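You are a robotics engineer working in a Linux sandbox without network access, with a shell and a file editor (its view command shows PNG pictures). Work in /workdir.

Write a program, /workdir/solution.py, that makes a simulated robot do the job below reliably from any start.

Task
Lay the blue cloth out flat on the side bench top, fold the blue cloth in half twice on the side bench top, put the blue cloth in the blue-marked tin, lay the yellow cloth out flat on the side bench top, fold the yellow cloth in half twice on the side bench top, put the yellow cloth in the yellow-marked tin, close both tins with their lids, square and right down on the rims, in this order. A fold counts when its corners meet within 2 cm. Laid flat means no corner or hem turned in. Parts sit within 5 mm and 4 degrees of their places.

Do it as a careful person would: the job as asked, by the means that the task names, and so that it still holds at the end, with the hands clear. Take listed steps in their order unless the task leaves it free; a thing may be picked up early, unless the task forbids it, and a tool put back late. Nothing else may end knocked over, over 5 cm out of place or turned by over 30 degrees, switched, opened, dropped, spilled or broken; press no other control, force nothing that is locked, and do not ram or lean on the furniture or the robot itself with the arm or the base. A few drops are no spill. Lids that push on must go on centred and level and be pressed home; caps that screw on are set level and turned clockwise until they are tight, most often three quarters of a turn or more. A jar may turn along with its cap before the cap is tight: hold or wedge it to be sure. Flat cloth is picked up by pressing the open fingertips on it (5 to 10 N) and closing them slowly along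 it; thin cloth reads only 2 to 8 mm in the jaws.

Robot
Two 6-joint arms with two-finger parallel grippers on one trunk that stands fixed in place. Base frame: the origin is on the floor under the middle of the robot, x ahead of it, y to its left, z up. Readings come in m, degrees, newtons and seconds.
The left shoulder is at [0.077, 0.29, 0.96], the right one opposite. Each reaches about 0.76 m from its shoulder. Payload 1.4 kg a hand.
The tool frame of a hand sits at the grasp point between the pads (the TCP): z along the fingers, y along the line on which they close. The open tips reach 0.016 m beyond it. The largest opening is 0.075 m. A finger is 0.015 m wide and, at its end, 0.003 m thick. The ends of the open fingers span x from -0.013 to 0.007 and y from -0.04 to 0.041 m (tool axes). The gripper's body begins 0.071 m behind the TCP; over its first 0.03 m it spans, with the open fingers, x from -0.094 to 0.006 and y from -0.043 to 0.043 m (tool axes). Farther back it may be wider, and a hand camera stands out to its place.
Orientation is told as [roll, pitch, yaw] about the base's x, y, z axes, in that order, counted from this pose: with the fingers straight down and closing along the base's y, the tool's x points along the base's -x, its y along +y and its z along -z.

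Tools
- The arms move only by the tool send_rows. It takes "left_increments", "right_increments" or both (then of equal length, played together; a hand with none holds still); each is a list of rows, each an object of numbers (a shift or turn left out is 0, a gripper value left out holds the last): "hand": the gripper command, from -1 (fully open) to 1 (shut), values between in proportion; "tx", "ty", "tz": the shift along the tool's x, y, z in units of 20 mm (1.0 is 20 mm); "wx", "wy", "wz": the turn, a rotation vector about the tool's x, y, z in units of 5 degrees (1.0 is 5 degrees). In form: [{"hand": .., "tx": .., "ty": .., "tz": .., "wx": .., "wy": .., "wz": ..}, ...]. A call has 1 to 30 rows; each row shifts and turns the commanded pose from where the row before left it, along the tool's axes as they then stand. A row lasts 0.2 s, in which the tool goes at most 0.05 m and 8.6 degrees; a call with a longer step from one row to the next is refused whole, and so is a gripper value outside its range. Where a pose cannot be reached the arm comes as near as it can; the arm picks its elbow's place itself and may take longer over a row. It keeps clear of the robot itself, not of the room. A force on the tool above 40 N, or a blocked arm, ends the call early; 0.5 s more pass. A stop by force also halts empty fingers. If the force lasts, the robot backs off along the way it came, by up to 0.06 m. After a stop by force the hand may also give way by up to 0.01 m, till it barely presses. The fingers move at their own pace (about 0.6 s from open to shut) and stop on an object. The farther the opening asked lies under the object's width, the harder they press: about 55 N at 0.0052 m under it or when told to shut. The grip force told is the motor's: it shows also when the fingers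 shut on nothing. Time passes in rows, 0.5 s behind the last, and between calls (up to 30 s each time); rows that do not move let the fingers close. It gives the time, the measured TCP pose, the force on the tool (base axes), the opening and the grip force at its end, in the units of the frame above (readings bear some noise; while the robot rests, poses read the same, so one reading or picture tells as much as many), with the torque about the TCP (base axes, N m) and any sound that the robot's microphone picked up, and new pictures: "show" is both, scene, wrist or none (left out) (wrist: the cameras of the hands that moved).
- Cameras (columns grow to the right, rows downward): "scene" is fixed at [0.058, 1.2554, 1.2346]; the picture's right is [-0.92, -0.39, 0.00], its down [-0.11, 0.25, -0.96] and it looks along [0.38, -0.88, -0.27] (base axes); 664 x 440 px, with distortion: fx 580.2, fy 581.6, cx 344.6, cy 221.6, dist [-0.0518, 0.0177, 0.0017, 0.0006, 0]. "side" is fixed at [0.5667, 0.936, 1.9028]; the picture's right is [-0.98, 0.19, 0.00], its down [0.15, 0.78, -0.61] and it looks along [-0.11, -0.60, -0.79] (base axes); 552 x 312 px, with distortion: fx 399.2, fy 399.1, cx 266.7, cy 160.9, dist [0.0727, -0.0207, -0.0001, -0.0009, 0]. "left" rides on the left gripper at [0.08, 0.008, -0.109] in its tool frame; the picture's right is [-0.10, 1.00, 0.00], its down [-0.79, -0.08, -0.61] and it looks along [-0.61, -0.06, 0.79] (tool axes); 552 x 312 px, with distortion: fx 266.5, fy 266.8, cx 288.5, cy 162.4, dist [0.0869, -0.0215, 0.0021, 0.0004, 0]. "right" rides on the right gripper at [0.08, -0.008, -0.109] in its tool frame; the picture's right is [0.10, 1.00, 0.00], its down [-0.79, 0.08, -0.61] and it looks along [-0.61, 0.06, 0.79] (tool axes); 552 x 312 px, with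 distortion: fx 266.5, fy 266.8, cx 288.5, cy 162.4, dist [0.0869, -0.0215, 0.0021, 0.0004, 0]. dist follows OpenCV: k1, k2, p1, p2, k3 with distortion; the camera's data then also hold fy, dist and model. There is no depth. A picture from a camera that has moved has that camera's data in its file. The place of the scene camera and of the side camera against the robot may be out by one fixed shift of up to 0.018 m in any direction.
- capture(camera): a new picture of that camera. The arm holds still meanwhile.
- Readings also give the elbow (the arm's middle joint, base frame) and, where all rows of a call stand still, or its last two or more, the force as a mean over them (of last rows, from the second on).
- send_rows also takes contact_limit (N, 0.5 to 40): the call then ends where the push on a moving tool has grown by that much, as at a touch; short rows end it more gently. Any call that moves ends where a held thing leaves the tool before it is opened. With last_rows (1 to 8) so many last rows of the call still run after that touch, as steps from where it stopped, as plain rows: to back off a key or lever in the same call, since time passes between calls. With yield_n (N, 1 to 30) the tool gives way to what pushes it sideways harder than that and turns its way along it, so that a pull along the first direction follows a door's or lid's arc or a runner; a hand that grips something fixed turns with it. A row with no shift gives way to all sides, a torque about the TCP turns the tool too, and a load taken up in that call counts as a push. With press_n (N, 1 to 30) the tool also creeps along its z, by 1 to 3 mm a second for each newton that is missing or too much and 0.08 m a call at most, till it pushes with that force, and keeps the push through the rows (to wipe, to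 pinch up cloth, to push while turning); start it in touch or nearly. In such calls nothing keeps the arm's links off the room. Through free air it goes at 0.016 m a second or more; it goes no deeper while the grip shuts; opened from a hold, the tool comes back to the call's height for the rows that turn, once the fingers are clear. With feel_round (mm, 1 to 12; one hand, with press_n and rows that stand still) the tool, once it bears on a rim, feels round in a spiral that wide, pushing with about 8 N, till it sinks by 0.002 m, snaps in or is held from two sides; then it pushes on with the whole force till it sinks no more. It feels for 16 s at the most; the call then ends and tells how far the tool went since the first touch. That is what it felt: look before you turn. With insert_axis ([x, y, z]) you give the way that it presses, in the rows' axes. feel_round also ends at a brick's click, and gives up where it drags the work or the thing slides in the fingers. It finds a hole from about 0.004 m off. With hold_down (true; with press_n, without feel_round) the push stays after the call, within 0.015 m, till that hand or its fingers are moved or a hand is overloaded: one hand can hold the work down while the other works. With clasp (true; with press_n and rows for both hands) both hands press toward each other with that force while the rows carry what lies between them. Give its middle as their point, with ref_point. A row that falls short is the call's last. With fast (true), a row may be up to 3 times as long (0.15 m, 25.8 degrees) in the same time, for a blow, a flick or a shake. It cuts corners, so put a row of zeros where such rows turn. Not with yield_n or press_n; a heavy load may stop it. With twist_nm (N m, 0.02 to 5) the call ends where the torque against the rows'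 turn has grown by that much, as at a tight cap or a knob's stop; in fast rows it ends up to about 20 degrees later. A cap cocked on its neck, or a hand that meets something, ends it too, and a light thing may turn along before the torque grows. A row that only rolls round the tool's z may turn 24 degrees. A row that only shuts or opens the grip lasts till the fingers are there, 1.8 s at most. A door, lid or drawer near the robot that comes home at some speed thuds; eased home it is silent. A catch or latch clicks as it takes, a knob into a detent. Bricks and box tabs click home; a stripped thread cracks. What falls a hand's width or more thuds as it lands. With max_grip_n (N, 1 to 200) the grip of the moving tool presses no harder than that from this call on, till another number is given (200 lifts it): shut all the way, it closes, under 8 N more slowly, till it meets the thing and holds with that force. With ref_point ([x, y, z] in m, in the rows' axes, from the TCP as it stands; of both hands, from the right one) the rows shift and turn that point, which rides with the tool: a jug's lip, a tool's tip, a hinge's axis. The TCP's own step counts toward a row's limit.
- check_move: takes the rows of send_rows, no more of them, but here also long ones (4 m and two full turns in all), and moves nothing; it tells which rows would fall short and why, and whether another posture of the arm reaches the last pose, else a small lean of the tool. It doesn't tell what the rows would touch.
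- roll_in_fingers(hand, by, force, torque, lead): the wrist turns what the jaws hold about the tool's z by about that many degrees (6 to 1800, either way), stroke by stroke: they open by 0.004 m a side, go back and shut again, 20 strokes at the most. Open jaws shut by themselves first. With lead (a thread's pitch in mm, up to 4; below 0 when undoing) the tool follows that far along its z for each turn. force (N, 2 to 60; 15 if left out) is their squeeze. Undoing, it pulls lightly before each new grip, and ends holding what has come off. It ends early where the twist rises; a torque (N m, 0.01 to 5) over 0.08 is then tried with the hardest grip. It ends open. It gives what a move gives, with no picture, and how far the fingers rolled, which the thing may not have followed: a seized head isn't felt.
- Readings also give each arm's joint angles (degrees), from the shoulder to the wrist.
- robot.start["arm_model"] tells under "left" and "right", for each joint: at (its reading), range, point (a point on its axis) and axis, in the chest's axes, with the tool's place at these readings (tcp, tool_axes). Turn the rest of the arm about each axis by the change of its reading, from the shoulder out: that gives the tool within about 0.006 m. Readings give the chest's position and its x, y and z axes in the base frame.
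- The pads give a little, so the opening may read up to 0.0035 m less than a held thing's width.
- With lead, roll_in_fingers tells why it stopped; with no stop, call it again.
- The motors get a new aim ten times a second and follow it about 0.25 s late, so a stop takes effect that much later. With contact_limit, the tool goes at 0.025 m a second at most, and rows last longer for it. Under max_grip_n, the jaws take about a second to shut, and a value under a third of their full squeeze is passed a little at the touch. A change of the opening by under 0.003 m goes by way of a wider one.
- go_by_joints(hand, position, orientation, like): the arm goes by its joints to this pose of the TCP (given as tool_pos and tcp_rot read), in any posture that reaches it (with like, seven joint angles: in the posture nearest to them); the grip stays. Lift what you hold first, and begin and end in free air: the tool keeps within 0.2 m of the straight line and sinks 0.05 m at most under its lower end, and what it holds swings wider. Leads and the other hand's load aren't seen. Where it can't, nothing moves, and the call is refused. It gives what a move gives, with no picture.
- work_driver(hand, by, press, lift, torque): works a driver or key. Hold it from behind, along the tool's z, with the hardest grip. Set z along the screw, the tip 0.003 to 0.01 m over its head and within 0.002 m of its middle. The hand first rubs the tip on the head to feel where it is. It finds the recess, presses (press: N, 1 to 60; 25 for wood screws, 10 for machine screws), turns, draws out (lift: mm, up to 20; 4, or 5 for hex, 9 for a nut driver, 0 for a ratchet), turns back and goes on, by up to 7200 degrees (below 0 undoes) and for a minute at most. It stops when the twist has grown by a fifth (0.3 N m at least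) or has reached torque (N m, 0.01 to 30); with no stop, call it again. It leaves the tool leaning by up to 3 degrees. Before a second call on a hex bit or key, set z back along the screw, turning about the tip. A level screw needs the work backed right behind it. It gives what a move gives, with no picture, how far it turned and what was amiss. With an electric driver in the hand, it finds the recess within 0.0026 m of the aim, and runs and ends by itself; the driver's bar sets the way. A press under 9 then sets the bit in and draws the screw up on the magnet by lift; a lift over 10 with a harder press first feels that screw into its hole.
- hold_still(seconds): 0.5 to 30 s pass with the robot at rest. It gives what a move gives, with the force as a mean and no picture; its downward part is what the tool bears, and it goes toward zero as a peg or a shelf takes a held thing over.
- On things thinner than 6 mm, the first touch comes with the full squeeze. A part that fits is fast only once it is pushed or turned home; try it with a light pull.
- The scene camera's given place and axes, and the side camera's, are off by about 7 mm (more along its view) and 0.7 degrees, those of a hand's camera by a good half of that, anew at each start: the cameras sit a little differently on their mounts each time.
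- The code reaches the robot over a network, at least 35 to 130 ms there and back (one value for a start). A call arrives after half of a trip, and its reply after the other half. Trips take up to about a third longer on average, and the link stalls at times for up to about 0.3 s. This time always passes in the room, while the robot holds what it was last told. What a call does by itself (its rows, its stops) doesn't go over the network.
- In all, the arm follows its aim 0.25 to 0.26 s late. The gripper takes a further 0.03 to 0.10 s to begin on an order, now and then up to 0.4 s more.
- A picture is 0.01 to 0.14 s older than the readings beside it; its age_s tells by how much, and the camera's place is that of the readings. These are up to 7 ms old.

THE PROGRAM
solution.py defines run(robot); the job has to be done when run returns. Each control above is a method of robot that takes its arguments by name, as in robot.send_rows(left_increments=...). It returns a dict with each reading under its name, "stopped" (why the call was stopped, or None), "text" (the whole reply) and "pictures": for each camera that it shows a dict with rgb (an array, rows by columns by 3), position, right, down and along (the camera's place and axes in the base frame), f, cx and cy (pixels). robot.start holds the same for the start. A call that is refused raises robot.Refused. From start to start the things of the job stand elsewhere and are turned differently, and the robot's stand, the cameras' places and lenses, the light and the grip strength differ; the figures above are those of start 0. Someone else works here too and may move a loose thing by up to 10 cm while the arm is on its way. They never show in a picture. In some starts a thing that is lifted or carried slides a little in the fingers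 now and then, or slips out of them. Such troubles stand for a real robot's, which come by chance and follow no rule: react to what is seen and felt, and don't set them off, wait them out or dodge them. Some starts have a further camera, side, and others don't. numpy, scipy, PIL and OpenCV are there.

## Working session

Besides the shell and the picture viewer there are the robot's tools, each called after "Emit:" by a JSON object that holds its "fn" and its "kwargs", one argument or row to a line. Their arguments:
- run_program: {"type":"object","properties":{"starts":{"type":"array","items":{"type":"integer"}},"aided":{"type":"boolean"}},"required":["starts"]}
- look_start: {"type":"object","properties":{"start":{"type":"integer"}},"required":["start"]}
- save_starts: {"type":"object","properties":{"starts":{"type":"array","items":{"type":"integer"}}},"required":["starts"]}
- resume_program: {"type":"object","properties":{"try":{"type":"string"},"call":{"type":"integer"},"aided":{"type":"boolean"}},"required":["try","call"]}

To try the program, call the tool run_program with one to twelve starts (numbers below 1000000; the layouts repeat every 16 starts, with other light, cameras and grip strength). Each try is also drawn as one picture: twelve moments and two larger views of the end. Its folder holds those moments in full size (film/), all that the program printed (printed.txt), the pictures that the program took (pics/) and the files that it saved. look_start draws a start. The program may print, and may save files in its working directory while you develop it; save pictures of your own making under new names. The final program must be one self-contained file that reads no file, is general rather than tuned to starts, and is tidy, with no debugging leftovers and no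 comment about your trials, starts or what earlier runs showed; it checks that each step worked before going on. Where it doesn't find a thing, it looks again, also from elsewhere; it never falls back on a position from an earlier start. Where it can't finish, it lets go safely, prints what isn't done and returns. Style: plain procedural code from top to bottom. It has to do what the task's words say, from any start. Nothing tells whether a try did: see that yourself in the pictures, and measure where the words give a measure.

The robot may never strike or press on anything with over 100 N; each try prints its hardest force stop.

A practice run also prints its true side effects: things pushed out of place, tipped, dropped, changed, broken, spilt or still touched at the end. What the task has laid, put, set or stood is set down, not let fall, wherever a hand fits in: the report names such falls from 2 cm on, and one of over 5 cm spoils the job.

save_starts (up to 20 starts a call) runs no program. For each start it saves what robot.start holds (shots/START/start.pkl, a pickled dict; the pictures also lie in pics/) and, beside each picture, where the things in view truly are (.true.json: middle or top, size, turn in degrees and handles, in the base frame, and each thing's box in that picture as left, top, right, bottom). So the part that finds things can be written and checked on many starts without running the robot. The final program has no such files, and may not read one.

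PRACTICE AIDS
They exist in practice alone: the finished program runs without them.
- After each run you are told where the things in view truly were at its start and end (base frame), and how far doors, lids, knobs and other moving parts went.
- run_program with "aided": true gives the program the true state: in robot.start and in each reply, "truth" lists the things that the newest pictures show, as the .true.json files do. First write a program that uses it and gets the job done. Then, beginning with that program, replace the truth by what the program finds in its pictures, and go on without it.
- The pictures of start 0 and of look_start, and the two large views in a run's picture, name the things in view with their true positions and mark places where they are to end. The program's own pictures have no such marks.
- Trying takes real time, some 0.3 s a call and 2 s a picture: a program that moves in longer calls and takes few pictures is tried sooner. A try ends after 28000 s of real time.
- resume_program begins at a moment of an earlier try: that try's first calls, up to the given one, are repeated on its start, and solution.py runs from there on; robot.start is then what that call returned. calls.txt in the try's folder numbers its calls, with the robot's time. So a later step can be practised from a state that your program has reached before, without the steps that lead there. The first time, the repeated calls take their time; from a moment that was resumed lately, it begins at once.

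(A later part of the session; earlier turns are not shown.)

```bash
cd /workdir/dev && cat p2_vision.py p3_cloth.py
```

```text
# ---------------------------------------------------------------- cameras

def mount(hand):
    """A hand camera's nominal place and axes (right, down, along) in its tool frame."""
    s = SIDE[hand]
    axes = np.array([[-0.0975 * s, -0.7871, -0.609], [0.9952, -0.0771 * s, -0.0597 * s], [0.0, -0.612, 0.7909]])
    return np.array([0.0801, 0.0079 * s, -0.1094]), Rotation.from_matrix(axes).as_matrix()


def lens_pose(hand, pose):
    """The calibrated camera's place and axes when the tool is at pose."""
    place, axes = mount(hand)
    return pose[0] + pose[1] @ (place + ARMS[hand]["lens_shift"]), pose[1] @ turn(ARMS[hand]["lens_turn"]) @ axes


def place_view(view):
    view["tool"] = true_pose(view["hand"], view["joints"], view["going"])
    view["place"], view["axes"] = lens_pose(view["hand"], view["tool"])


def look(hand):
    """A new picture of a hand's camera, with its calibrated pose."""
    view = dict(STATE["robot"].capture(camera=hand)["pictures"][hand])
    place, axes = mount(hand)
    rotation = Rotation.from_matrix(np.array([view["right"], view["down"], view["along"]]).T @ axes.T).as_matrix()
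    view.update(hand=hand, going=ARMS[hand]["going"], gap=STATE["reply"][hand + "_finger_gap"],
                joints=solve(hand, (view["position"] - rotation @ place, rotation)),
                fy=view.get("fy", view["f"]), dist=np.array(view.get("dist", np.zeros(5)), float))
    place_view(view)
    return view


def project(view, points):
    """Pixels (column, row) of points in the base frame."""
    local = (np.asarray(points) - view["place"]) @ view["axes"]
    depth = np.maximum(local[..., 2], 1e-3)
    x, y = local[..., 0] / depth, local[..., 1] / depth
    k1, k2, p1, p2, k3 = view["dist"]
    r = np.minimum(x * x + y * y, 2.5)
    gain = 1 + r * (k1 + r * (k2 + r * k3))
    cross = np.clip(x * y, -2, 2)
    return np.stack([view["f"] * (x * gain + 2 * p1 * cross + p2 * (r + 2 * np.minimum(x * x, 2.5))) + view["cx"],
                     view["fy"] * (y * gain + p1 * (r + 2 * np.minimum(y * y, 2.5)) + 2 * p2 * cross) + view["cy"]], -1)


def rays(view, pixels):
    """Directions of pixels in the camera's own axes."""
    matrix = np.array([[view["f"], 0, view["cx"]], [0, view["fy"], view["cy"]], [0, 0, 1]])
    flat = cv2.undistortPoints(np.asarray(pixels, float).reshape(-1, 1, 2), matrix, view["dist"]).reshape(-1, 2)
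    return np.c_[flat, np.ones(len(flat))]


def on_level(view, pixels, height=0.0):
    """x and y at which the pixels' rays meet the level at this height over the bench."""
    ways = rays(view, pixels) @ view["axes"].T
    reach = (STATE["bench_z"] + height - view["place"][2]) / np.minimum(ways[:, 2], -0.05)
    return view["place"][:2] + ways[:, :2] * reach[:, None]


def sample(view, image, points):
    """The image's values at an array of points (rows, columns, 3); zero outside the picture."""
    pixels = np.clip(project(view, points), -1e4, 1e4).astype(np.float32)
    return cv2.remap(image.astype(np.float32, copy=False), pixels[..., 0], pixels[..., 1], cv2.INTER_LINEAR)


def grid(middle, half, step, height=0.0):
    """Points of a level square, x down the rows and y along the columns."""
    ticks = np.arange(-half, half, step)
    return np.stack(np.broadcast_arrays(middle[0] + ticks[:, None], middle[1] + ticks, STATE["bench_z"] + height), -1)


def box(size):
    return np.ones((size, size), np.uint8)


def closed(mask, size):
    return cv2.morphologyEx(mask.astype(np.uint8), cv2.MORPH_CLOSE, box(size)) > 0


def opened(mask, size):
    return cv2.morphologyEx(mask.astype(np.uint8), cv2.MORPH_OPEN, box(size)) > 0


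def shrunk(mask, size):
    return cv2.erode(mask.astype(np.uint8), box(size)) > 0


def grown(mask, size):
    return cv2.dilate(mask.astype(np.uint8), box(size)) > 0


def blobs(mask, smallest):
    """Masks of the connected patches of at least that many pixels, the largest first."""
    count, labels, stats, _ = cv2.connectedComponentsWithStats(mask.astype(np.uint8))
    order = sorted(range(1, count), key=lambda k: -stats[k, cv2.CC_STAT_AREA])
    return [labels == k for k in order if stats[k, cv2.CC_STAT_AREA] >= smallest]


def tint(view, name):
    """Mask of the blue, yellow or wood-coloured pixels, by colour ratios."""
    red, green, blue = np.moveaxis(np.log(cv2.GaussianBlur(view["rgb"].astype(np.float32), (0, 0), 0.8) + 4), 2, 0)
    if name == "blue":
        return blue - red > 0.45
    if name == "yellow":
        return (green - blue > 0.85) & (red - green < 0.5)
    return (red - blue > 0.3) & (green - blue < 0.7) & (red - green > 0.1)


def viewing_pose(hand, target, reach, rotation, row=-0.33):
    """The pose with this rotation whose camera sees the target from reach away, over the fingertips."""
    place, axes = lens_pose(hand, (np.zeros(3), rotation))
    return target - reach * unit(axes @ [0, row, 1]) - place, rotation


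# ---------------------------------------------------------------- calibration

TIPS = np.array([[0.005, -0.0395, 0.014], [0.005, 0.0395, 0.014]])  # of the open fingers, tool frame
PATCH, PATCH_STEP = 10, 0.0015
DOUBT = np.r_[np.array([1, 1, 1, 2, 2, 3]) * DEG, [0.006] * 3, [0.005] * 3, [0.4 * DEG] * 3]


def find_lettering(view, colour):
    """The pixel in the middle of the black word on a tin's label, or None."""
    points = grid(on_level(view, [view["cx"], view["cy"] / 2])[0], 0.45, 0.002)
    bright = sample(view, view["rgb"].max(2), points)
    label = shrunk(closed(sample(view, tint(view, colour), points) > 0.5, 17), 3)
    ink = (bright < 0.65 * cv2.morphologyEx(bright, cv2.MORPH_CLOSE, box(9))) & label
    for word in blobs(closed(ink, 7), 200):
        (column, row), sides, _ = cv2.minAreaRect(cv2.findNonZero(word.astype(np.uint8)))
        short, long = np.sort(sides) * 0.002
        if 0.058 < long < 0.088 and 0.02 < short < 0.04 and label[grown(word, 7)].mean() > 0.97:
            return project(view, points[0, 0] + [row * 0.002, column * 0.002, 0])
    return None


def find_fingertips(hand, views):
    """Note the mask of the open fingers, which stay dark in all views; return the rays of their tips."""
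    lightest = np.percentile([view["rgb"][..., 0] / view["rgb"][..., 0].mean() for view in views], 75, axis=0)
    lightest = cv2.GaussianBlur(lightest.astype(np.float32), (0, 0), 0.7)
    view, tips, mask = views[0], [], np.zeros(lightest.shape, bool)
    for tip in TIPS:
        column, row = project(view, view["tool"][0] + view["tool"][1] @ tip).astype(int)
        near = lightest[row - 40:row + 60, column - 45:column + 45]
        level = (np.percentile(near, 4) + np.percentile(near, 70)) / 2
        rows, columns = np.nonzero(blobs(near < level, 1)[0])
        top = rows < rows.min() + 3
        tips.append([column - 45 + columns[top].mean(), row - 40 + rows[top].mean() - 1.5])
        mask |= lightest < level
    ARMS[hand]["fingers"] = np.any([part for part in blobs(mask, 500) if part[-1].any()], axis=0)
    ARMS[hand]["lens"] = {key: view[key] for key in ("f", "fy", "cx", "cy", "dist")}
    return rays(view, tips)


def match_patches(views, middle, search):
    """Sightings (view, mark, ray, weight) of patches of wood grain and of the labels, and the marks' heights."""
    points = grid(middle, 0.4, PATCH_STEP)
    maps, usable, on_label = [], [], 0
    for view in views:
        grey = sample(view, cv2.GaussianBlur(np.log(view["rgb"].mean(2) + 5), (0, 0), 0.7), points)
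        maps.append(grey - cv2.GaussianBlur(grey, (0, 0), 3))
        wood = shrunk(closed(sample(view, tint(view, "wood"), points) > 0.5, 7), 2 * PATCH + 9)
        label = shrunk(closed(sample(view, tint(view, "blue") | tint(view, "yellow"), points) > 0.5, 21), 2 * PATCH + 3)
        off_tins = np.min([np.abs(points[..., :2] - tin).max(2) for tin in STATE["tins"].values()], axis=0)
        on_label = off_tins < 0.05
        steep = np.linalg.norm(points - view["place"], axis=2) < 2 * (view["place"][2] - STATE["bench_z"])
        usable.append(steep & ((wood & (off_tins > 0.135)) | (label & on_label)))
    maps, usable = np.array(maps), np.array(usable)
    mean = ((maps * usable).sum(0) / np.maximum(usable.sum(0), 3)).astype(np.float32)
    edge = PATCH + search + 1
    shared = np.pad((usable.sum(0) >= 3)[edge:-edge, edge:-edge], edge).astype(np.uint8)
    marks = cv2.goodFeaturesToTrack(np.clip(mean, -0.08, 0.08), 160, 0.001, 16, mask=shared, blockSize=7)
    sightings, heights = [], []
    for column, row in [] if marks is None else marks[:, 0].astype(int):
        seen = np.nonzero(usable[:, row, column])[0]
        ranges = np.array([np.linalg.norm(views[k]["place"] - points[row, column]) for k in seen])
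        areas = maps[seen, row - edge + 1:row + edge, column - edge + 1:column + edge]
        pattern = np.average(areas[:, search:-search, search:-search], 0, ranges ** -6).astype(np.float32)
        for k, area, reach in zip(seen, areas, ranges):
            score = cv2.matchTemplate(area, pattern, cv2.TM_CCOEFF_NORMED)
            _, best, _, (j, i) = cv2.minMaxLoc(score)
            if best < 0.6 or min(i, j) == 0 or max(i, j) == 2 * search:
                continue
            n = score[i - 1:i + 2, j - 1:j + 2].astype(float)
            mixed = (n[0, 2] + n[2, 0] - n[0, 0] - n[2, 2]) / 4
            peak = np.array([[2 * best - n[0, 1] - n[2, 1], mixed], [mixed, 2 * best - n[1, 0] - n[1, 2]]])
            weak, strong = np.linalg.eigvalsh(peak)
            if weak > 1e-3:
                off = np.linalg.solve(peak, [n[2, 1] - n[0, 1], n[1, 2] - n[1, 0]]) / 2 + [i - search, j - search]
                pixel = project(views[k], points[row, column] + np.r_[off * PATCH_STEP, 0])
                sightings.append((k, len(heights), rays(views[k], pixel)[0], peak / strong / max(reach, 0.25) / 0.004))
        heights.append(0.003 * on_label[row, column])
    return sightings, heights


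def adjust(views, tips, sightings, heights):
    """Fit both arms' errors and the bench's height so that all views agree; return the typical misfit."""
    which, mark, ray, weight = (np.array(column) for column in zip(*sightings))
    heights, squared = np.array(heights), weight @ weight
    drop = np.array([view["place"][2] - STATE["bench_z"] for view in views])[which]
    names = ("offset", "shift", "lens_shift", "lens_turn")

    def misfit(values):
        STATE["bench_z"] = values[-1] / 100
        out = [values[:-1]]
        for hand, errors in zip(HANDS, values[:-1].reshape(2, -1) * DOUBT):
            ARMS[hand].update(zip(names, np.split(errors, [6, 9, 12])))
            place, axes = lens_pose(hand, (np.zeros(3), np.eye(3)))
            local = (TIPS - place) @ axes
            out.append((local / local[:, 2:] - tips[hand])[:, :2].ravel() / 0.0015)
        for view in views:
            place_view(view)
        place = np.array([view["place"] for view in views])[which]
        way = np.einsum("nij,nj->ni", np.array([view["axes"] for view in views])[which], ray)
        fall = place[:, 2] - STATE["bench_z"] - heights[mark]
        spot = place[:, :2] - way[:, :2] * (fall / way[:, 2])[:, None]
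        total, pull = np.tile(np.eye(2) * 1e-6, (len(heights), 1, 1)), np.zeros((len(heights), 2))
        np.add.at(total, mark, squared)
        np.add.at(pull, mark, np.einsum("nij,nj->ni", squared, spot))
        agreed = np.linalg.solve(total, pull[..., None])[..., 0]
        off = (np.einsum("nij,nj->ni", weight, spot - agreed[mark]) * (drop / fall)[:, None]).ravel()
        return np.concatenate(out + [off / (1 + (off / 0.7) ** 2) ** 0.25])

    first = np.concatenate([np.concatenate([ARMS[hand][name] for name in names]) / DOUBT for hand in HANDS])
    best = least_squares(misfit, np.r_[first, STATE["bench_z"] * 100], max_nfev=15).x
    return np.median(np.linalg.norm(misfit(best)[-2 * len(which):].reshape(-1, 2), axis=1))


def calibration_poses(hand, targets, count, rng):
    """Poses that see the targets with joints as different as can be, in an order that is short to travel."""
    poses = []
    for _ in range(6000):
        target = above(targets[rng.integers(len(targets))] + rng.uniform(-0.04, 0.04, 2), 0)
        rotation = attitude(rng.uniform(-np.pi, np.pi), rng.uniform(0, 45 * DEG), rng.uniform(-np.pi, np.pi))
        pose = viewing_pose(hand, target, rng.uniform(0.24, 0.42), rotation)
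        if 0.1 < pose[0][2] - STATE["bench_z"] and unit(target - lens_pose(hand, pose)[0])[2] < -0.6 \
                and leeway(hand, pose) > 5 * DEG and clearance({hand: pose}) > 0.06:
            centres, radii = balls(hand, pose)
            if (centres[:, 0] + radii).max() < targets[:, 0].max() + 0.2 \
                    and (centres[:, 2] - radii).min() > STATE["bench_z"] + 0.08:
                poses.append(pose)
        if len(poses) == 120:
            break
    joints = np.array([solve(hand, pose) for pose in poses]) * [1.5, 1.5, 1, 1, 2, 0.6]
    chosen = [0]
    while len(chosen) < count:
        chosen.append(int(np.linalg.norm(joints[:, None] - joints[chosen], axis=2).min(1).argmax()))
    return [poses[k] for k in sorted(chosen, key=lambda k: joints[k, 5])]


def note_labels(views):
    """Put each tin where the views saw its label's word; return those sightings."""
    sightings = []
    for mark, colour in enumerate(COLOURS):
        spots = []
        for k, view in enumerate(views):
            pixel = find_lettering(view, colour)
            if pixel is not None:
                spots.append(on_level(view, pixel)[0])
                sightings.append((k, mark, rays(view, pixel)[0], np.eye(2) / 0.002))
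        if spots:
            STATE["tins"][colour] = np.median(spots, axis=0)
    return sightings


def calibrate():
    """Look at the bench from many postures and work out the errors of joints and cameras."""
    rng = np.random.default_rng(0)
    views = []
    for yaw, out in ((0, 0.24), (-35, 0.24), (-15, 0.32), (-55, 0.3), (30, 0.26)):
        travel({hand: within_reach(hand, (ARMS[hand]["base"] + np.r_[toward(SIDE[hand] * yaw * DEG / 2) * out, 0.02],
                                          attitude(SIDE[hand] * yaw * DEG))) for hand in HANDS}, rest=2)
        views += [look(hand) for hand in HANDS]
        note_labels(views[-2:])
        if len(STATE["tins"]) == 2 and len(views) >= 4:
            break
    if len(STATE["tins"]) < 2:
        return False
    for _ in range(3):
        tins = np.mean(list(STATE["tins"].values()), axis=0)
        for hand in HANDS:
            park([OTHER[hand]])
            targets = tins + ([[0, 0.06], [-0.03, 0.2], [0, 0.32]] if hand == "left" else [[0, 0], [0.05, 0.05], [-0.03, 0.2]])
            for pose in calibration_poses(hand, targets, 13, rng):
                travel({hand: pose}, rest=3)
                views.append(look(hand))
        tips = {hand: find_fingertips(hand, [view for view in views if view["hand"] == hand]) for hand in HANDS}
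        if fit_views(views, tips):
            STATE["survey"] = views
            return True
        views = []
    return False


def fit_views(views, tips):
    """Calibrate roughly on the labels, then finely on the wood grain."""
    for _ in range(2):
        sightings = note_labels(views)
        if len(sightings) < 10:
            return False
        adjust(views, tips, sightings, [0.003, 0.003])
    for search in (6, 4, 3):
        note_labels(views)
        sightings, heights = match_patches(views, np.mean(list(STATE["tins"].values()), axis=0) + [0, 0.2], search)
        if len(sightings) < 100:
            return False
        misfit = adjust(views, tips, sightings, heights)
    note_labels(views)
    print(f"calibrated on {len(sightings)} sightings, misfit {misfit:.2f}, bench top at {STATE['bench_z']:.3f}")
    return misfit < 0.8


# ---------------------------------------------------------------- seeing cloth

CLOTH = 0.235  # side of a cloth
TIN, TIN_HEIGHT = 0.168, 0.04
MAP_STEP = 0.001
SEAM = {"blue": 0.04, "yellow": 0.025}  # least contrast of the seam along a hem


def cloth_pixels(view, colour):
    """Mask of the pixels that are more than half cloth of this colour."""
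    red, green, blue = np.moveaxis(np.log(cv2.GaussianBlur(view["rgb"].astype(np.float32), (0, 0), 0.8) + 4), 2, 0)
    half = blue - red > 0.03 if colour == "blue" else green - blue > 0.66
    return half & grown(opened(tint(view, colour), 2), 3)


def cloth_and_ground(view, colour, inside_tin=False):
    """Masks of the pixels that show this cloth and of those that show what it lies on."""
    clear = ~grown(ARMS[view["hand"]]["fingers"], 7)
    own = cloth_pixels(view, colour)
    ground = grown(opened((tint(view, "wood") | tint(view, COLOURS[colour == "blue"])) & ~own, 2), 5) | inside_tin
    return own & clear, ground & ~own & clear


def in_tins(points, margin):
    """Mask of the points that lie over a tin or within the margin of one."""
    a, b = STATE["tins"].values()
    along = unit(b - a)
    off = points[..., :2] - (a + b) / 2
    return (np.abs(off @ along) < (distance(a, b) + TIN) / 2 + margin) & (np.abs(off @ [-along[1], along[0]]) < TIN / 2 + margin)


def find_bench(views):
    """Note the bench's nearest and farthest x."""
    points = grid(np.mean(list(STATE["tins"].values()), axis=0) + [0, 0.1], 0.45, 0.004)
    wood = sum(sample(view, tint(view, "wood"), points) for view in views)
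    seen = sum(sample(view, ~ARMS[view["hand"]]["fingers"], points) for view in views)
    top = blobs(opened((wood > 0.6 * seen) & (seen > 1.5), 3), 1)[0]
    rows = np.nonzero(top.sum(1) > 20)[0]
    STATE["near"], STATE["far"] = points[rows[0], 0, 0], points[rows[-1], 0, 0]


def cloth_shape(views, colour, middle, half=0.26, height=0.001, step=MAP_STEP, inside_tin=False):
    """The cloth's footprint as the views agree on it, or None."""
    points = grid(middle, half, step, height)
    cloth, bare = np.sum([[sample(view, mask, points) for mask in cloth_and_ground(view, colour, inside_tin)] for view in views], axis=0)
    share = cloth / np.maximum(cloth + bare, 0.9)
    mask = cv2.GaussianBlur(share, (0, 0), 0.8) > 1 - 0.5 / np.sqrt(np.maximum(cloth + bare, 1))
    parts = blobs(closed(mask, 3) & (in_tins(points, 0.0) == inside_tin), 0.0008 / step ** 2)
    if not parts:
        return None
    contour = max(cv2.findContours(parts[0].astype(np.uint8), cv2.RETR_EXTERNAL, cv2.CHAIN_APPROX_NONE)[0], key=len)[:, 0]
    ring = ndimage.gaussian_filter1d(points[contour[:, 1], contour[:, 0], :2], 1.0, axis=0, mode="wrap")
    ring = np.vstack([ring, ring[:1]])
    length = np.r_[0, np.cumsum(np.linalg.norm(np.diff(ring, axis=0), axis=1))]
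    outline = np.stack([np.interp(np.arange(0, length[-1], 0.001), length, ring[:, k]) for k in (0, 1)], -1)
    filled = ndimage.binary_fill_holes(parts[0])
    return dict(outline=outline, points=points[..., :2], mask=filled, area=filled.sum() * step ** 2,
                middle=points[filled][:, :2].mean(0), bare=bare)


def cross(a, b):
    return a[..., 0] * b[..., 1] - a[..., 1] * b[..., 0]


def fit_line(points):
    """A point on the best line, its direction from the first point to the last, and the scatter about it."""
    middle = points.mean(0)
    way = np.linalg.svd(points - middle, full_matrices=False)[2][0]
    return middle, way * np.sign(way @ (points[-1] - points[0])), cross(points - middle, way).std()


def meeting(a, b):
    """Where two lines (point, direction) meet."""
    return a[0] + a[1] * cross(b[0] - a[0], b[1]) / (cross(a[1], b[1]) or 1e-9)


def along_ring(values, width, axis=0):
    return ndimage.gaussian_filter1d(np.asarray(values, float), width, axis=axis, mode="wrap")


def stitch_brightness(view, colour):
    """A picture in which the pale thread stands out from the cloth."""
    return np.log(view["rgb"] @ ([0.6, 0.4, 0.0] if colour == "blue" else [0.0, 0.3, 0.7]) + 5)


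def stitching(view, colour, outline):
    """For each point of the outline, the contrast of a hem's seam just inside it, and how well the view shows that."""
    tangent = np.roll(outline, -4, 0) - np.roll(outline, 4, 0)
    inward = np.c_[-tangent[:, 1], tangent[:, 0], np.zeros(len(outline))] / np.linalg.norm(tangent, axis=1)[:, None]
    points = np.c_[outline, np.full(len(outline), STATE["bench_z"] + 0.001)]
    depths = np.arange(-0.008, 0.008, 0.0005)[:, None, None]
    cloth = cloth_pixels(view, colour)
    edge = along_ring(0.008 - sample(view, cloth, points + depths * inward).sum(0) * 0.0005, 2)
    across = points + (depths + 0.006 + edge[:, None]) * inward
    shown = sample(view, ~grown(ARMS[view["hand"]]["fingers"], 5), across).min(0) * (np.abs(edge) < 0.007)
    profile = along_ring(sample(view, stitch_brightness(view, colour), across), 4, axis=1)
    ridge = (profile[11:19] - np.maximum(profile[6:14], profile[16:24])).max(0)
    way = view["place"] - points
    return ridge, ndimage.minimum_filter1d(shown, 13, mode="wrap") * way[:, 2] * 0.25 ** 3 / (way * way).sum(1) ** 2


def read_hems(shape, views, colour):
    """Mark the points of the outline that are hem and not fold."""
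    ridge, weight = np.array([stitching(view, colour, shape["outline"]) for view in views]).transpose(1, 0, 2)
    shape["views"], shape["shown"] = views, weight.sum(0)
    shape["seam"] = (np.clip(ridge / SEAM[colour], -1, 3) * weight).sum(0) / (shape["shown"] + 0.01)
    shape["hem"] = shape["seam"] > 0.8


def find_vertices(shape):
    """Indices of the outline's kinks, and the angle by which it turns left at each of its points."""
    outline = shape["outline"]
    ahead, behind = np.roll(outline, -12, 0) - outline, outline - np.roll(outline, 12, 0)
    bend = along_ring(np.arctan2(cross(behind, ahead), (ahead * behind).sum(1)), 1)
    size = np.abs(bend)
    return np.nonzero((size > 35 * DEG) & (size == ndimage.maximum_filter1d(size, 17, mode="wrap")))[0], bend


def find_corners(shape):
    """Indices of the cloth's own corners on the outline: two hems meet there at about a right angle."""
    vertices, bend = find_vertices(shape)
    return [k for k in vertices if 60 * DEG < bend[k] < 112 * DEG
            and all(shape["hem"].take(k + way * np.arange(8, 20), mode="wrap").mean() > 0.5 for way in (1, -1))]


def find_hems(shape):
    """Stretches (first index, last index) of the outline that run along one hem."""
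    count = len(shape["outline"])
    hem = ndimage.grey_closing(shape["hem"].astype(np.uint8), 19, mode="wrap") > 0
    hem[find_vertices(shape)[0]] = False
    breaks = np.nonzero(~hem)[0]
    return [(first, last) for first, last in zip(breaks, np.roll(breaks, -1)) if (last - first) % count > 30]


def plan_views(hand, targets, count, sharp):
    """Poses from which the hand's camera sees the targets steeply and from different sides; sharp asks for near ones."""
    rng = STATE["chance"]
    middle = (targets.min(0) + targets.max(0)) / 2
    points = np.c_[targets, np.full(len(targets), STATE["bench_z"])]
    out = heading(middle - ARMS[hand]["base"][:2])
    clear = np.pad(~grown(ARMS[hand]["fingers"], 25)[12:-12, 12:-12], 12).astype(np.float32)
    options = []
    for _ in range(2500):
        aim = above(middle + rng.uniform(0, 0.7) * (targets[rng.integers(len(targets))] - middle), 0)
        upright = aim, attitude(out + rng.uniform(-100, 100) * DEG, rng.uniform(-36, 10) * DEG)
        rotation = leant(upright, max(rng.uniform(-20, 45), 0) * DEG, out)[1]
        pose = viewing_pose(hand, aim, rng.uniform(0.21, 0.45), rotation, rng.uniform(-0.36, -0.2))
        if pose[0][2] < STATE["bench_z"] + CLEAR + 0.005 or leeway(hand, pose) < 2.5 * DEG:
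            continue
        view = dict(ARMS[hand]["lens"])
        view["place"], view["axes"] = lens_pose(hand, pose)
        reach = np.linalg.norm(view["place"] - points, axis=1)
        steep = (view["place"][2] - aim[2]) / reach
        options.append((pose, view["place"], sample(view, clear, points[None])[0] * steep * (0.21 / reach) ** (1.5 if sharp else 0.3)))
        if len(options) == 250:
            break
    poses, places, wanted = [], [], np.ones(len(targets))
    for _ in range(count if options else 0):
        pose, place, seen = max(options, key=lambda o: (o[2] @ wanted) * (0.1 + min([0.12] + [distance(o[1], p) for p in places])))
        poses.append(pose)
        places.append(place)
        wanted *= np.exp(-2.5 * seen)
    poses.sort(key=lambda pose: solve(hand, pose)[5])
    return poses if ARMS[hand]["joints"][5] < 0 else poses[::-1]


def views_of(hand, targets, count, sharp=False):
    return [look(hand) for pose in plan_views(hand, targets, count, sharp) if travel({hand: pose}, gaps={hand: OPEN}, rest=2)]


def around(middle, radius):
    return np.array([middle[:2] + radius * toward(angle) for angle in np.arange(0, 360, 20) * DEG])


def survey_cloth(colour, height=0.001):
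    """Look at the cloth until all of its outline has been seen from close by."""
    targets, views, shape = STATE["cloths"][colour], [], None
    for count in (2, 3, 2, 2):
        views += views_of("left", targets, count, shape is not None)
        middle, rough = (targets.mean(0), True) if shape is None else (shape["middle"], False)
        shape = cloth_shape(views, colour, middle, height=height) if views else None
        if shape is None:
            search_bench()
            targets = STATE["cloths"][colour]
            continue
        read_hems(shape, views, colour)
        STATE["cloths"][colour] = targets = shape["outline"][::20]
        if not rough:
            targets = shape["outline"][shape["shown"] < 0.05][::8]
            if len(targets) < 8:
                break
    return shape


def find_cloths(views):
    """Note roughly where the cloths lie."""
    middle = np.mean(list(STATE["tins"].values()), axis=0)
    for colour in COLOURS:
        shape = cloth_shape(views, colour, middle + [0, 0.35], 0.5, 0.01, 0.004)
        if shape is not None:
            STATE["cloths"][colour] = shape["outline"][::25]


def search_bench():
    """Sweep the left hand's camera along the bench for the cloths."""
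    x = (STATE["near"] + STATE["far"]) / 2
    y = max(tin[1] for tin in STATE["tins"].values())
    find_cloths([view for spot in ([x - 0.1, y + 0.3], [x - 0.1, y + 0.52], [x + 0.08, y + 0.5])
                 for view in views_of("left", around(np.array(spot), 0.15), 1)])
```

```bash
cd /workdir/dev && cat p4_hold.py
```

```text
# ---------------------------------------------------------------- pinching cloth

PINCH_GAP = 0.034
PINCH_PUSH = 6.0  # friction adds about 3 N


def clear_of_tins(pose):
    centres, radii = ball_centres(pose), HAND_BALLS[:, 3]
    low = centres[:, 2] - radii < STATE["bench_z"] + TIN_HEIGHT + 0.005
    return not in_tins(centres[low], radii[low] + 0.005).any()


def has_room(hand, pose, allowance=0.0):
    return leeway(hand, pose) > -allowance * 10 and clearance({hand: pose}) > ARM_ROOM - allowance and clear_of_tins(pose)


def closing_pose(grip, part, height=0.0):
    """The pose when the jaws have shut by this part.

    Two fingers on the cloth close evenly and pinch up its top layer. In a scoop the inner finger
    stays and pins all layers, and the hand tilts to keep the outer one on the bench, under their hems.
    """
    outer, inner = grip["bite"]
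    if not grip["layers"]:
        return tip_pose((outer + inner) / 2, height, grip["rotation"])
    gap = distance(outer, inner) * (1 - part)
    tilt = min(np.arctan2(0.001 + 0.00065 * grip["layers"], gap) - 2.7 * DEG, 7 * DEG)
    pose = tip_pose(inner + (outer - inner) * (1 - part) / 2, height + np.sin(tilt) * gap / 2, grip["rotation"])
    return leant(pose, tilt, heading(inner - outer))


def find_bite(grip, mask):
    """The places (outer, inner) of the two fingertips nearest to the grip's target, or None."""
    points, target = grip["points"], grip["target"]
    across = toward(grip["yaw"] + np.pi / 2)
    if grip["layers"]:
        strip = (points[mask & (np.abs(cross(points - target, across)) < 0.008)] - target) @ across
        if len(strip) < 600:
            return None
        way = -np.sign(strip.mean())
        edge = target + way * across * np.percentile(way * strip, 99)
        return edge + way * across * 0.012, edge - way * across * (grip["gap"] - 0.003)
    depth = ndimage.distance_transform_edt(mask) * MAP_STEP
    rows, columns = np.round(across * grip["gap"] / 2 / MAP_STEP).astype(int)
    room = np.minimum(np.roll(depth, (rows, columns), (0, 1)), np.roll(depth, (-rows, -columns), (0, 1)))
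    spot = points.reshape(-1, 2)[np.where(room >= grip["margin"], np.linalg.norm(points - target, axis=2), 1).argmin()]
    if distance(spot, target) > 0.025 + grip["gap"] / 2:
        return None
    return sorted([spot + across * grip["gap"] / 2, spot - across * grip["gap"] / 2], key=lambda tip: distance(tip, target))


def make_grip(hand, shape, target, yaw, lean=0, **details):
    """A pinch with this yaw next to the target, or None; a scoop, if layers are given.

    It leans by as nearly this many degrees as the hand can. Its margin is from the cloth's edge to a fingertip.
    """
    row, column = np.round((target - shape["points"][0, 0]) / MAP_STEP).astype(int)
    half = int(2.4 * details.get("gap", PINCH_GAP) / MAP_STEP)
    near = np.s_[max(row - half, 0):row + half, max(column - half, 0):column + half]
    grip = dict(points=shape["points"][near], mask=shape["mask"][near], target=target, yaw=yaw,
                gap=PINCH_GAP, layers=0, margin=0.012, hover=0.018, push=PINCH_PUSH) | details
    grip["bite"] = find_bite(grip, grip["mask"])
    if grip["bite"] is None or in_tins(np.array(grip["bite"]), 0.022).any():
        return None
    for angle in sorted(range(-21, 43, 3), key=lambda angle: abs(angle - lean)):
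        grip.update(rotation=attitude(yaw, angle * DEG), cost=abs(angle * DEG) + distance(grip["bite"][0], target) / 0.02)
        poses = closing_pose(grip, 1), closing_pose(grip, 0, 0.04)
        if all(leeway(hand, pose) > DEG for pose in poses) and clear_of_tins(poses[0]):
            return grip
    return None


def find_grips(hand, shape, target):
    """All ways for the hand to pinch the cloth next to the target."""
    yaws = heading(target - ARMS[hand]["base"][:2]) + np.arange(-105, 106, 15) * DEG
    return [grip for yaw in yaws if (grip := make_grip(hand, shape, target, yaw))]


def holds(hand):
    return STATE["reply"][hand + "_finger_gap"] > 0.0004


def follow_edge(grip, own, bare):
    """Shift the grip's target and mask to where the cloth's edge shows now; tell whether it was found."""
    row, column = np.round((grip["target"] - grip["points"][0, 0]) / MAP_STEP).astype(int) + 60
    pattern = np.pad(grip["mask"] - 0.5, 60)[row - 25:row + 26, column - 25:column + 26]
    if pattern.min() > 0:
        return (bare & shrunk(grip["mask"], 15)).sum() < 300
    pattern = np.where(pattern > 0, 1 / max((pattern > 0).sum(), 1), -1 / (pattern <= 0).sum()) / 2
    area = np.pad(own * 1.0 - bare, 60)[row - 60:row + 61, column - 60:column + 61]
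    score = cv2.matchTemplate(area.astype(np.float32), pattern.astype(np.float32), cv2.TM_CCORR)
    shifts = np.indices(score.shape) - 35
    shift = shifts.reshape(2, -1)[:, (score - 0.004 * np.hypot(*shifts)).argmax()]
    print("   follow", shift, "%.2f" % score.max())
    mask = ndimage.shift(grip["mask"], shift, order=0, mode="nearest")
    grip.update(target=grip["target"] + shift * MAP_STEP, mask=grown(mask, 15) & ~bare & (mask | own))
    return score.max() > 0.45


def approach(hand, colour, grip):
    """Look at the place from close by and bring the open fingertips just over it."""
    rotation, spot = grip["rotation"], np.mean(grip["bite"], axis=0)
    lookouts = [within_reach(hand, tip_pose(spot - back * toward(grip["yaw"]), 0.058, rotation)) for back in (0.03, 0.015, 0)]
    lookout = next((pose for pose in lookouts if has_room(hand, pose)), lookouts[-1])
    if not (travel({hand: within_reach(hand, tip_pose(spot, 0.08, rotation))}, gaps={hand: OPEN}) and move({hand: lookout}, rest=2)):
        return False
    view = look(hand)
    level = np.dstack([grip["points"], np.full(grip["mask"].shape, STATE["bench_z"] + 0.001)])
    found = follow_edge(grip, *(sample(view, mask, level) > 0.5 for mask in cloth_and_ground(view, colour)))
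    bite = find_bite(grip, grip["mask"]) if found else None
    if bite is None or not all(has_room(hand, closing_pose(dict(grip, bite=bite), 0, height), 0.006) for height in (0, 0.04)):
        print("the cloth isn't where it was seen")
        return False
    grip["bite"] = bite
    high, low = closing_pose(grip, 0, 0.05), closing_pose(grip, 0, grip["hover"])
    play({hand: straight(aimed(hand), high, 2) + straight(high, low, 3)}, gaps={hand: distance(*bite)}, rest=2)
    settle({hand: low}, 0.0015)
    return not cut_short()


def shut_on(grips):
    """Press the fingertips down and shut them slowly; return the hands that got nothing, open and lifted again."""
    steps = int(min(grip["gap"] for grip in grips.values()) / 0.0033)  # the jaws don't follow shorter ones
    parts = np.delete(np.linspace(0, 1, steps + 1), -2).repeat(2 if steps < 15 else 1)
    push = max(grip["push"] for grip in grips.values())
    paths = {hand: [closing_pose(grip, part) for part in parts] for hand, grip in grips.items()}
    gaps = {hand: distance(*grip["bite"]) * (1 - parts) for hand, grip in grips.items()}
    slants = {hand: 0.2 * unit(grip["bite"][1] - grip["bite"][0]) for hand, grip in grips.items() if grip["layers"]}
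    done = play({hand: straight(aimed(hand), path[0], 5) + path[:1] * 2 for hand, path in paths.items()},
                push=[0, 0, 0, 0, 0, push / 2, push], slants=slants, rest=1, free=False)
    for _ in range(10 if done else 0):  # a ply that slides in the closing jaws ends the call
        k = min(np.count_nonzero(gaps[hand][:-1] > STATE["reply"][hand + "_finger_gap"] - 0.003) for hand in grips)
        done = play({hand: paths[hand][k:] for hand in grips}, {hand: gaps[hand][k:] for hand in grips}, push, slants, rest=2, free=False)
        if done or "left the tool" not in cut_short():
            break
    for hand in grips:
        if done and STATE["reply"][hand + "_finger_gap"] > 0.005:  # the cloth has wedged the jaws
            print("wedged", STATE["reply"][hand + "_finger_gap"], STATE["reply"][hand + "_gripper_force"])
            play({hand: paths[hand][-1:]}, {hand: [STATE["reply"][hand + "_finger_gap"] + 0.005] * 2 + [0]}, push, slants, rest=5, free=False)
        DEV(hand, grips[hand])
    if done:
        move({hand: here(hand, 0.012) for hand in grips}, stride=0.005, rest=2)
    missed = [hand for hand in grips if not (done and holds(hand))]
    if missed:
        move({hand: closing_pose(grips[hand], 1, 0.012) for hand in missed}, gaps={hand: PINCH_GAP for hand in missed}, rest=2)
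        rise(missed, 0.06, stride=0.02)
    return missed


def pinch(colour, grips):
    """Pinch the cloth with one hand or with both at once, trying again with a wider bite where it fails."""
    missed = list(grips)
    for _ in range(3):
        if not all(approach(hand, colour, grips[hand]) for hand in missed):
            return False
        missed = shut_on({hand: grips[hand] for hand in missed})
        if not missed:
            return all(holds(hand) for hand in grips)
        for hand in missed:
            grips[hand]["gap"] += 0.007
    return False


def release(shifts, gap=PINCH_GAP, push=0.0):
    """Open the fingers while the hands shift, which smooths the pinched cloth out, and lift them."""
    play({hand: [aimed(hand)] * 2 + straight(aimed(hand), (aimed(hand)[0] + np.r_[shift, 0], aimed(hand)[1]), 10)
          for hand, shift in shifts.items()},
         gaps={hand: np.r_[0, np.linspace(0, gap, 10)] for hand in shifts}, push=[push / 2, push], rest=1, free=False)
    rise(shifts, 0.08, stride=0.02)


def carry(route, stride=0.025, **options):
    """Move the hands in step through a list of their poses; tell whether they still hold cloth."""
    paths = {hand: [] for hand in route[0]}
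    last = {hand: aimed(hand) for hand in paths}
    for goals in map(apart, route):
        count = max(steps_between(last[hand], goals[hand], stride) for hand in paths)
        for poses in zip(*(straight(last[hand], goals[hand], count) for hand in paths)):
            for hand, pose in apart(dict(zip(paths, poses))).items():
                paths[hand].append(pose)
        last = goals
    return play(paths, free=False, **options) and all(holds(hand) for hand in paths)


def here(hand, height, shift=0.0):
    """The hand's present pose, with the fingertips at this height and shifted."""
    return tip_pose(tip_of(aimed(hand))[:2] + shift, height, aimed(hand)[1])


def work_spot(colour, depth=CLOTH, wanted=0.02):
    """The middle of a place for cloth of this depth: near the robot, between the tins and the other cloth."""
    x = max(STATE["near"] + 0.04 + depth / 2, ARMS["left"]["base"][0] + 0.345)
    lowest = max(tin[1] for tin in STATE["tins"].values()) + TIN / 2 + CLOTH / 2 + 0.045
    y = max(wanted, lowest + 0.035)
    for other, outline in STATE["cloths"].items():
        beside = outline[np.abs(outline[:, 0] - x) < depth / 2 + 0.04]
        if other != colour and len(beside):
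            y = min(y, beside[:, 1].min() - CLOTH / 2 - 0.04)
    return np.array([x, max(y, lowest)])


def set_down(colour):
    """Lower cloth that the hands may still hold on to the free part of the bench and let go."""
    shut = [hand for hand in HANDS if ARMS[hand]["gap"] == 0]
    if not shut:
        return
    tips = np.array([tip_of(measured(hand)) for hand in shut])
    if any(holds(hand) for hand in shut):
        if tips[:, 2].max() > STATE["bench_z"] + 0.1:
            shift = work_spot(colour) - tips[:, :2].mean(0)
            carry([{hand: here(hand, 0.22, shift) for hand in shut}])
        carry([{hand: here(hand, 0.02) for hand in shut}])
    release({hand: np.zeros(2) for hand in shut})


# ---------------------------------------------------------------- holding an edge with both hands

def jaws(grip):
    """Where the fingertips meet."""
    return tip_of(closing_pose(grip, 1))[:2]


def tilted_away(hand, grips):
    """The pose in which a hand that holds its grip leaves room for the other one, or None."""
    grip, other = grips[hand], grips[OTHER[hand]]
    for lean, way in itertools.product(range(0, 57, 8), (heading(jaws(other) - jaws(grip)), -SIDE[hand] * np.pi / 2)):
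        pose = within_reach(hand, leant(closing_pose(grip, 1, 0.006), lean * DEG, way))
        if leeway(hand, pose) > 0 and clear_of_tins(pose) and all(
                clearance({hand: pose, OTHER[hand]: tip_pose(jaws(other), height, other["rotation"])}) > ARM_ROOM + 0.004
                for height in (0, 0.04, 0.08)):
            return pose
    return None


def plan_hold(shape, edges):
    """The best grips on the two ends of one of the edges (cost, end, end, shortfall), or None.

    The edge is to be turned to run along y. Then the hands have the plan's rotations, and the edge
    faces along x (way +1) or against it (way -1). Jaws that close along the corners' diagonals leave the fewest waves.
    """
    options, known = [], {}
    for cost, first, last, shortfall in edges:
        for ends, shift in (((first, last), shortfall / 2), ((last, first), -shortfall / 2)):
            twist = wrap(np.pi / 2 - heading(ends[0] - ends[1]))
            way = 1 if cross(ends[0] - ends[1], shape["middle"] - ends[1]) > 0 else -1
            if abs(twist) > 115 * DEG:
                continue
            keys = [(hand, *end) for hand, end in zip(HANDS, ends)]
            for key in set(keys) - set(known):
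                known[key] = find_grips(key[0], shape, np.array(key[1:]))
            for pair in itertools.product(*(known[key] for key in keys)):
                wanted = np.array([grip["yaw"] + twist for grip in pair])
                yaws = np.clip(wanted, -55 * DEG, 55 * DEG)
                effort = (2 * abs(wanted - yaws) + 1.2 * abs(yaws - np.array([-45, 45]) * way * DEG)).sum()
                options.append(dict(cost=cost + (effort + sum(grip["cost"] for grip in pair) + abs(twist)) / 2,
                                    grips=dict(zip(HANDS, pair)), yaws=yaws, way=way, shift=shift))
    for plan in sorted(options, key=lambda plan: plan["cost"])[:300]:
        for first in HANDS:
            if tilted_away(first, plan["grips"]):
                return dict(plan, first=first, line=toward(np.pi / 2), rotations=dict(zip(HANDS, map(attitude, plan["yaws"]))))
    return None


def pinch_both(colour, plan):
    """Pinch with both hands at once, or one after the other where they are too close for that."""
    grips, first = plan["grips"], plan["first"]
    if all(clearance({hand: closing_pose(grip, 0, 0.018 if hand == first else height) for hand, grip in grips.items()})
           > ARM_ROOM + 0.01 for height in (0.018, 0.08)):
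        return pinch(colour, {hand: grips[hand] for hand in (first, OTHER[first])})
    return pinch(colour, {first: grips[first]}) and carry([{first: tilted_away(first, grips) or here(first, 0.006)}]) \
        and pinch(colour, {OTHER[first]: grips[OTHER[first]]})


def span():
    return distance(*(tip_of(measured(hand)) for hand in HANDS))


def edge_at(plan, middle, height):
    """Poses of the hands that hold the edge along the plan's line, with its middle there."""
    return {hand: tip_pose(middle + SIDE[hand] * plan["line"] * plan["width"] / 2, height, plan["rotations"][hand]) for hand in HANDS}


def hang(plan, middle, height):
    """Lift the pinched edge to this place, turn it to run along the plan's line and pull it taut."""
    plan["width"] = span()
    first, last = {hand: here(hand, 0.05) for hand in HANDS}, edge_at(plan, middle + overhang(plan), height)
    route = [first]
    for k, poses in enumerate(zip(*(straight(first[hand], last[hand], 4) for hand in HANDS))):
        left, right = (tip_of(pose)[:2] for pose in poses)
        route.append({hand: tip_pose((left + right) / 2 + SIDE[hand] * unit(left - right) * plan["width"] / 2,
                                     max(height * (0.55, 0.8, 0.95, 1)[k], 0.13), pose[1]) for hand, pose in zip(HANDS, poses)})
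    if not carry(route, rest=3):
        return False
    while plan["width"] < 1.3 * CLOTH and span() > plan["width"] - 0.01:
        plan["width"] += 0.013
        if not carry([edge_at(plan, middle + overhang(plan), height)], stride=0.004, rest=2):
            return False
    print("taut at %.3f of %.3f" % (span(), plan["width"]))
    plan["width"] = span() + 0.004
    return True


def overhang(plan):
    """The shift that keeps a long held edge away from the tins."""
    return np.array([0, max(plan["width"] - CLOTH, 0) / 2])


def slip_off(shifts):
    """Open the fingers just above the cloth, so that scooped hems unfold, and draw the hands outward and up."""
    move({hand: here(hand, 0.014, shift * 0.3) for hand, shift in shifts.items()}, gaps={hand: 0.022 for hand in shifts},
         stride=0.004, rest=2, free=False)
    move({hand: within_reach(hand, here(hand, 0.035, shift * 0.7)) for hand, shift in shifts.items()}, stride=0.01, free=False)
    rise(shifts, 0.08)
```

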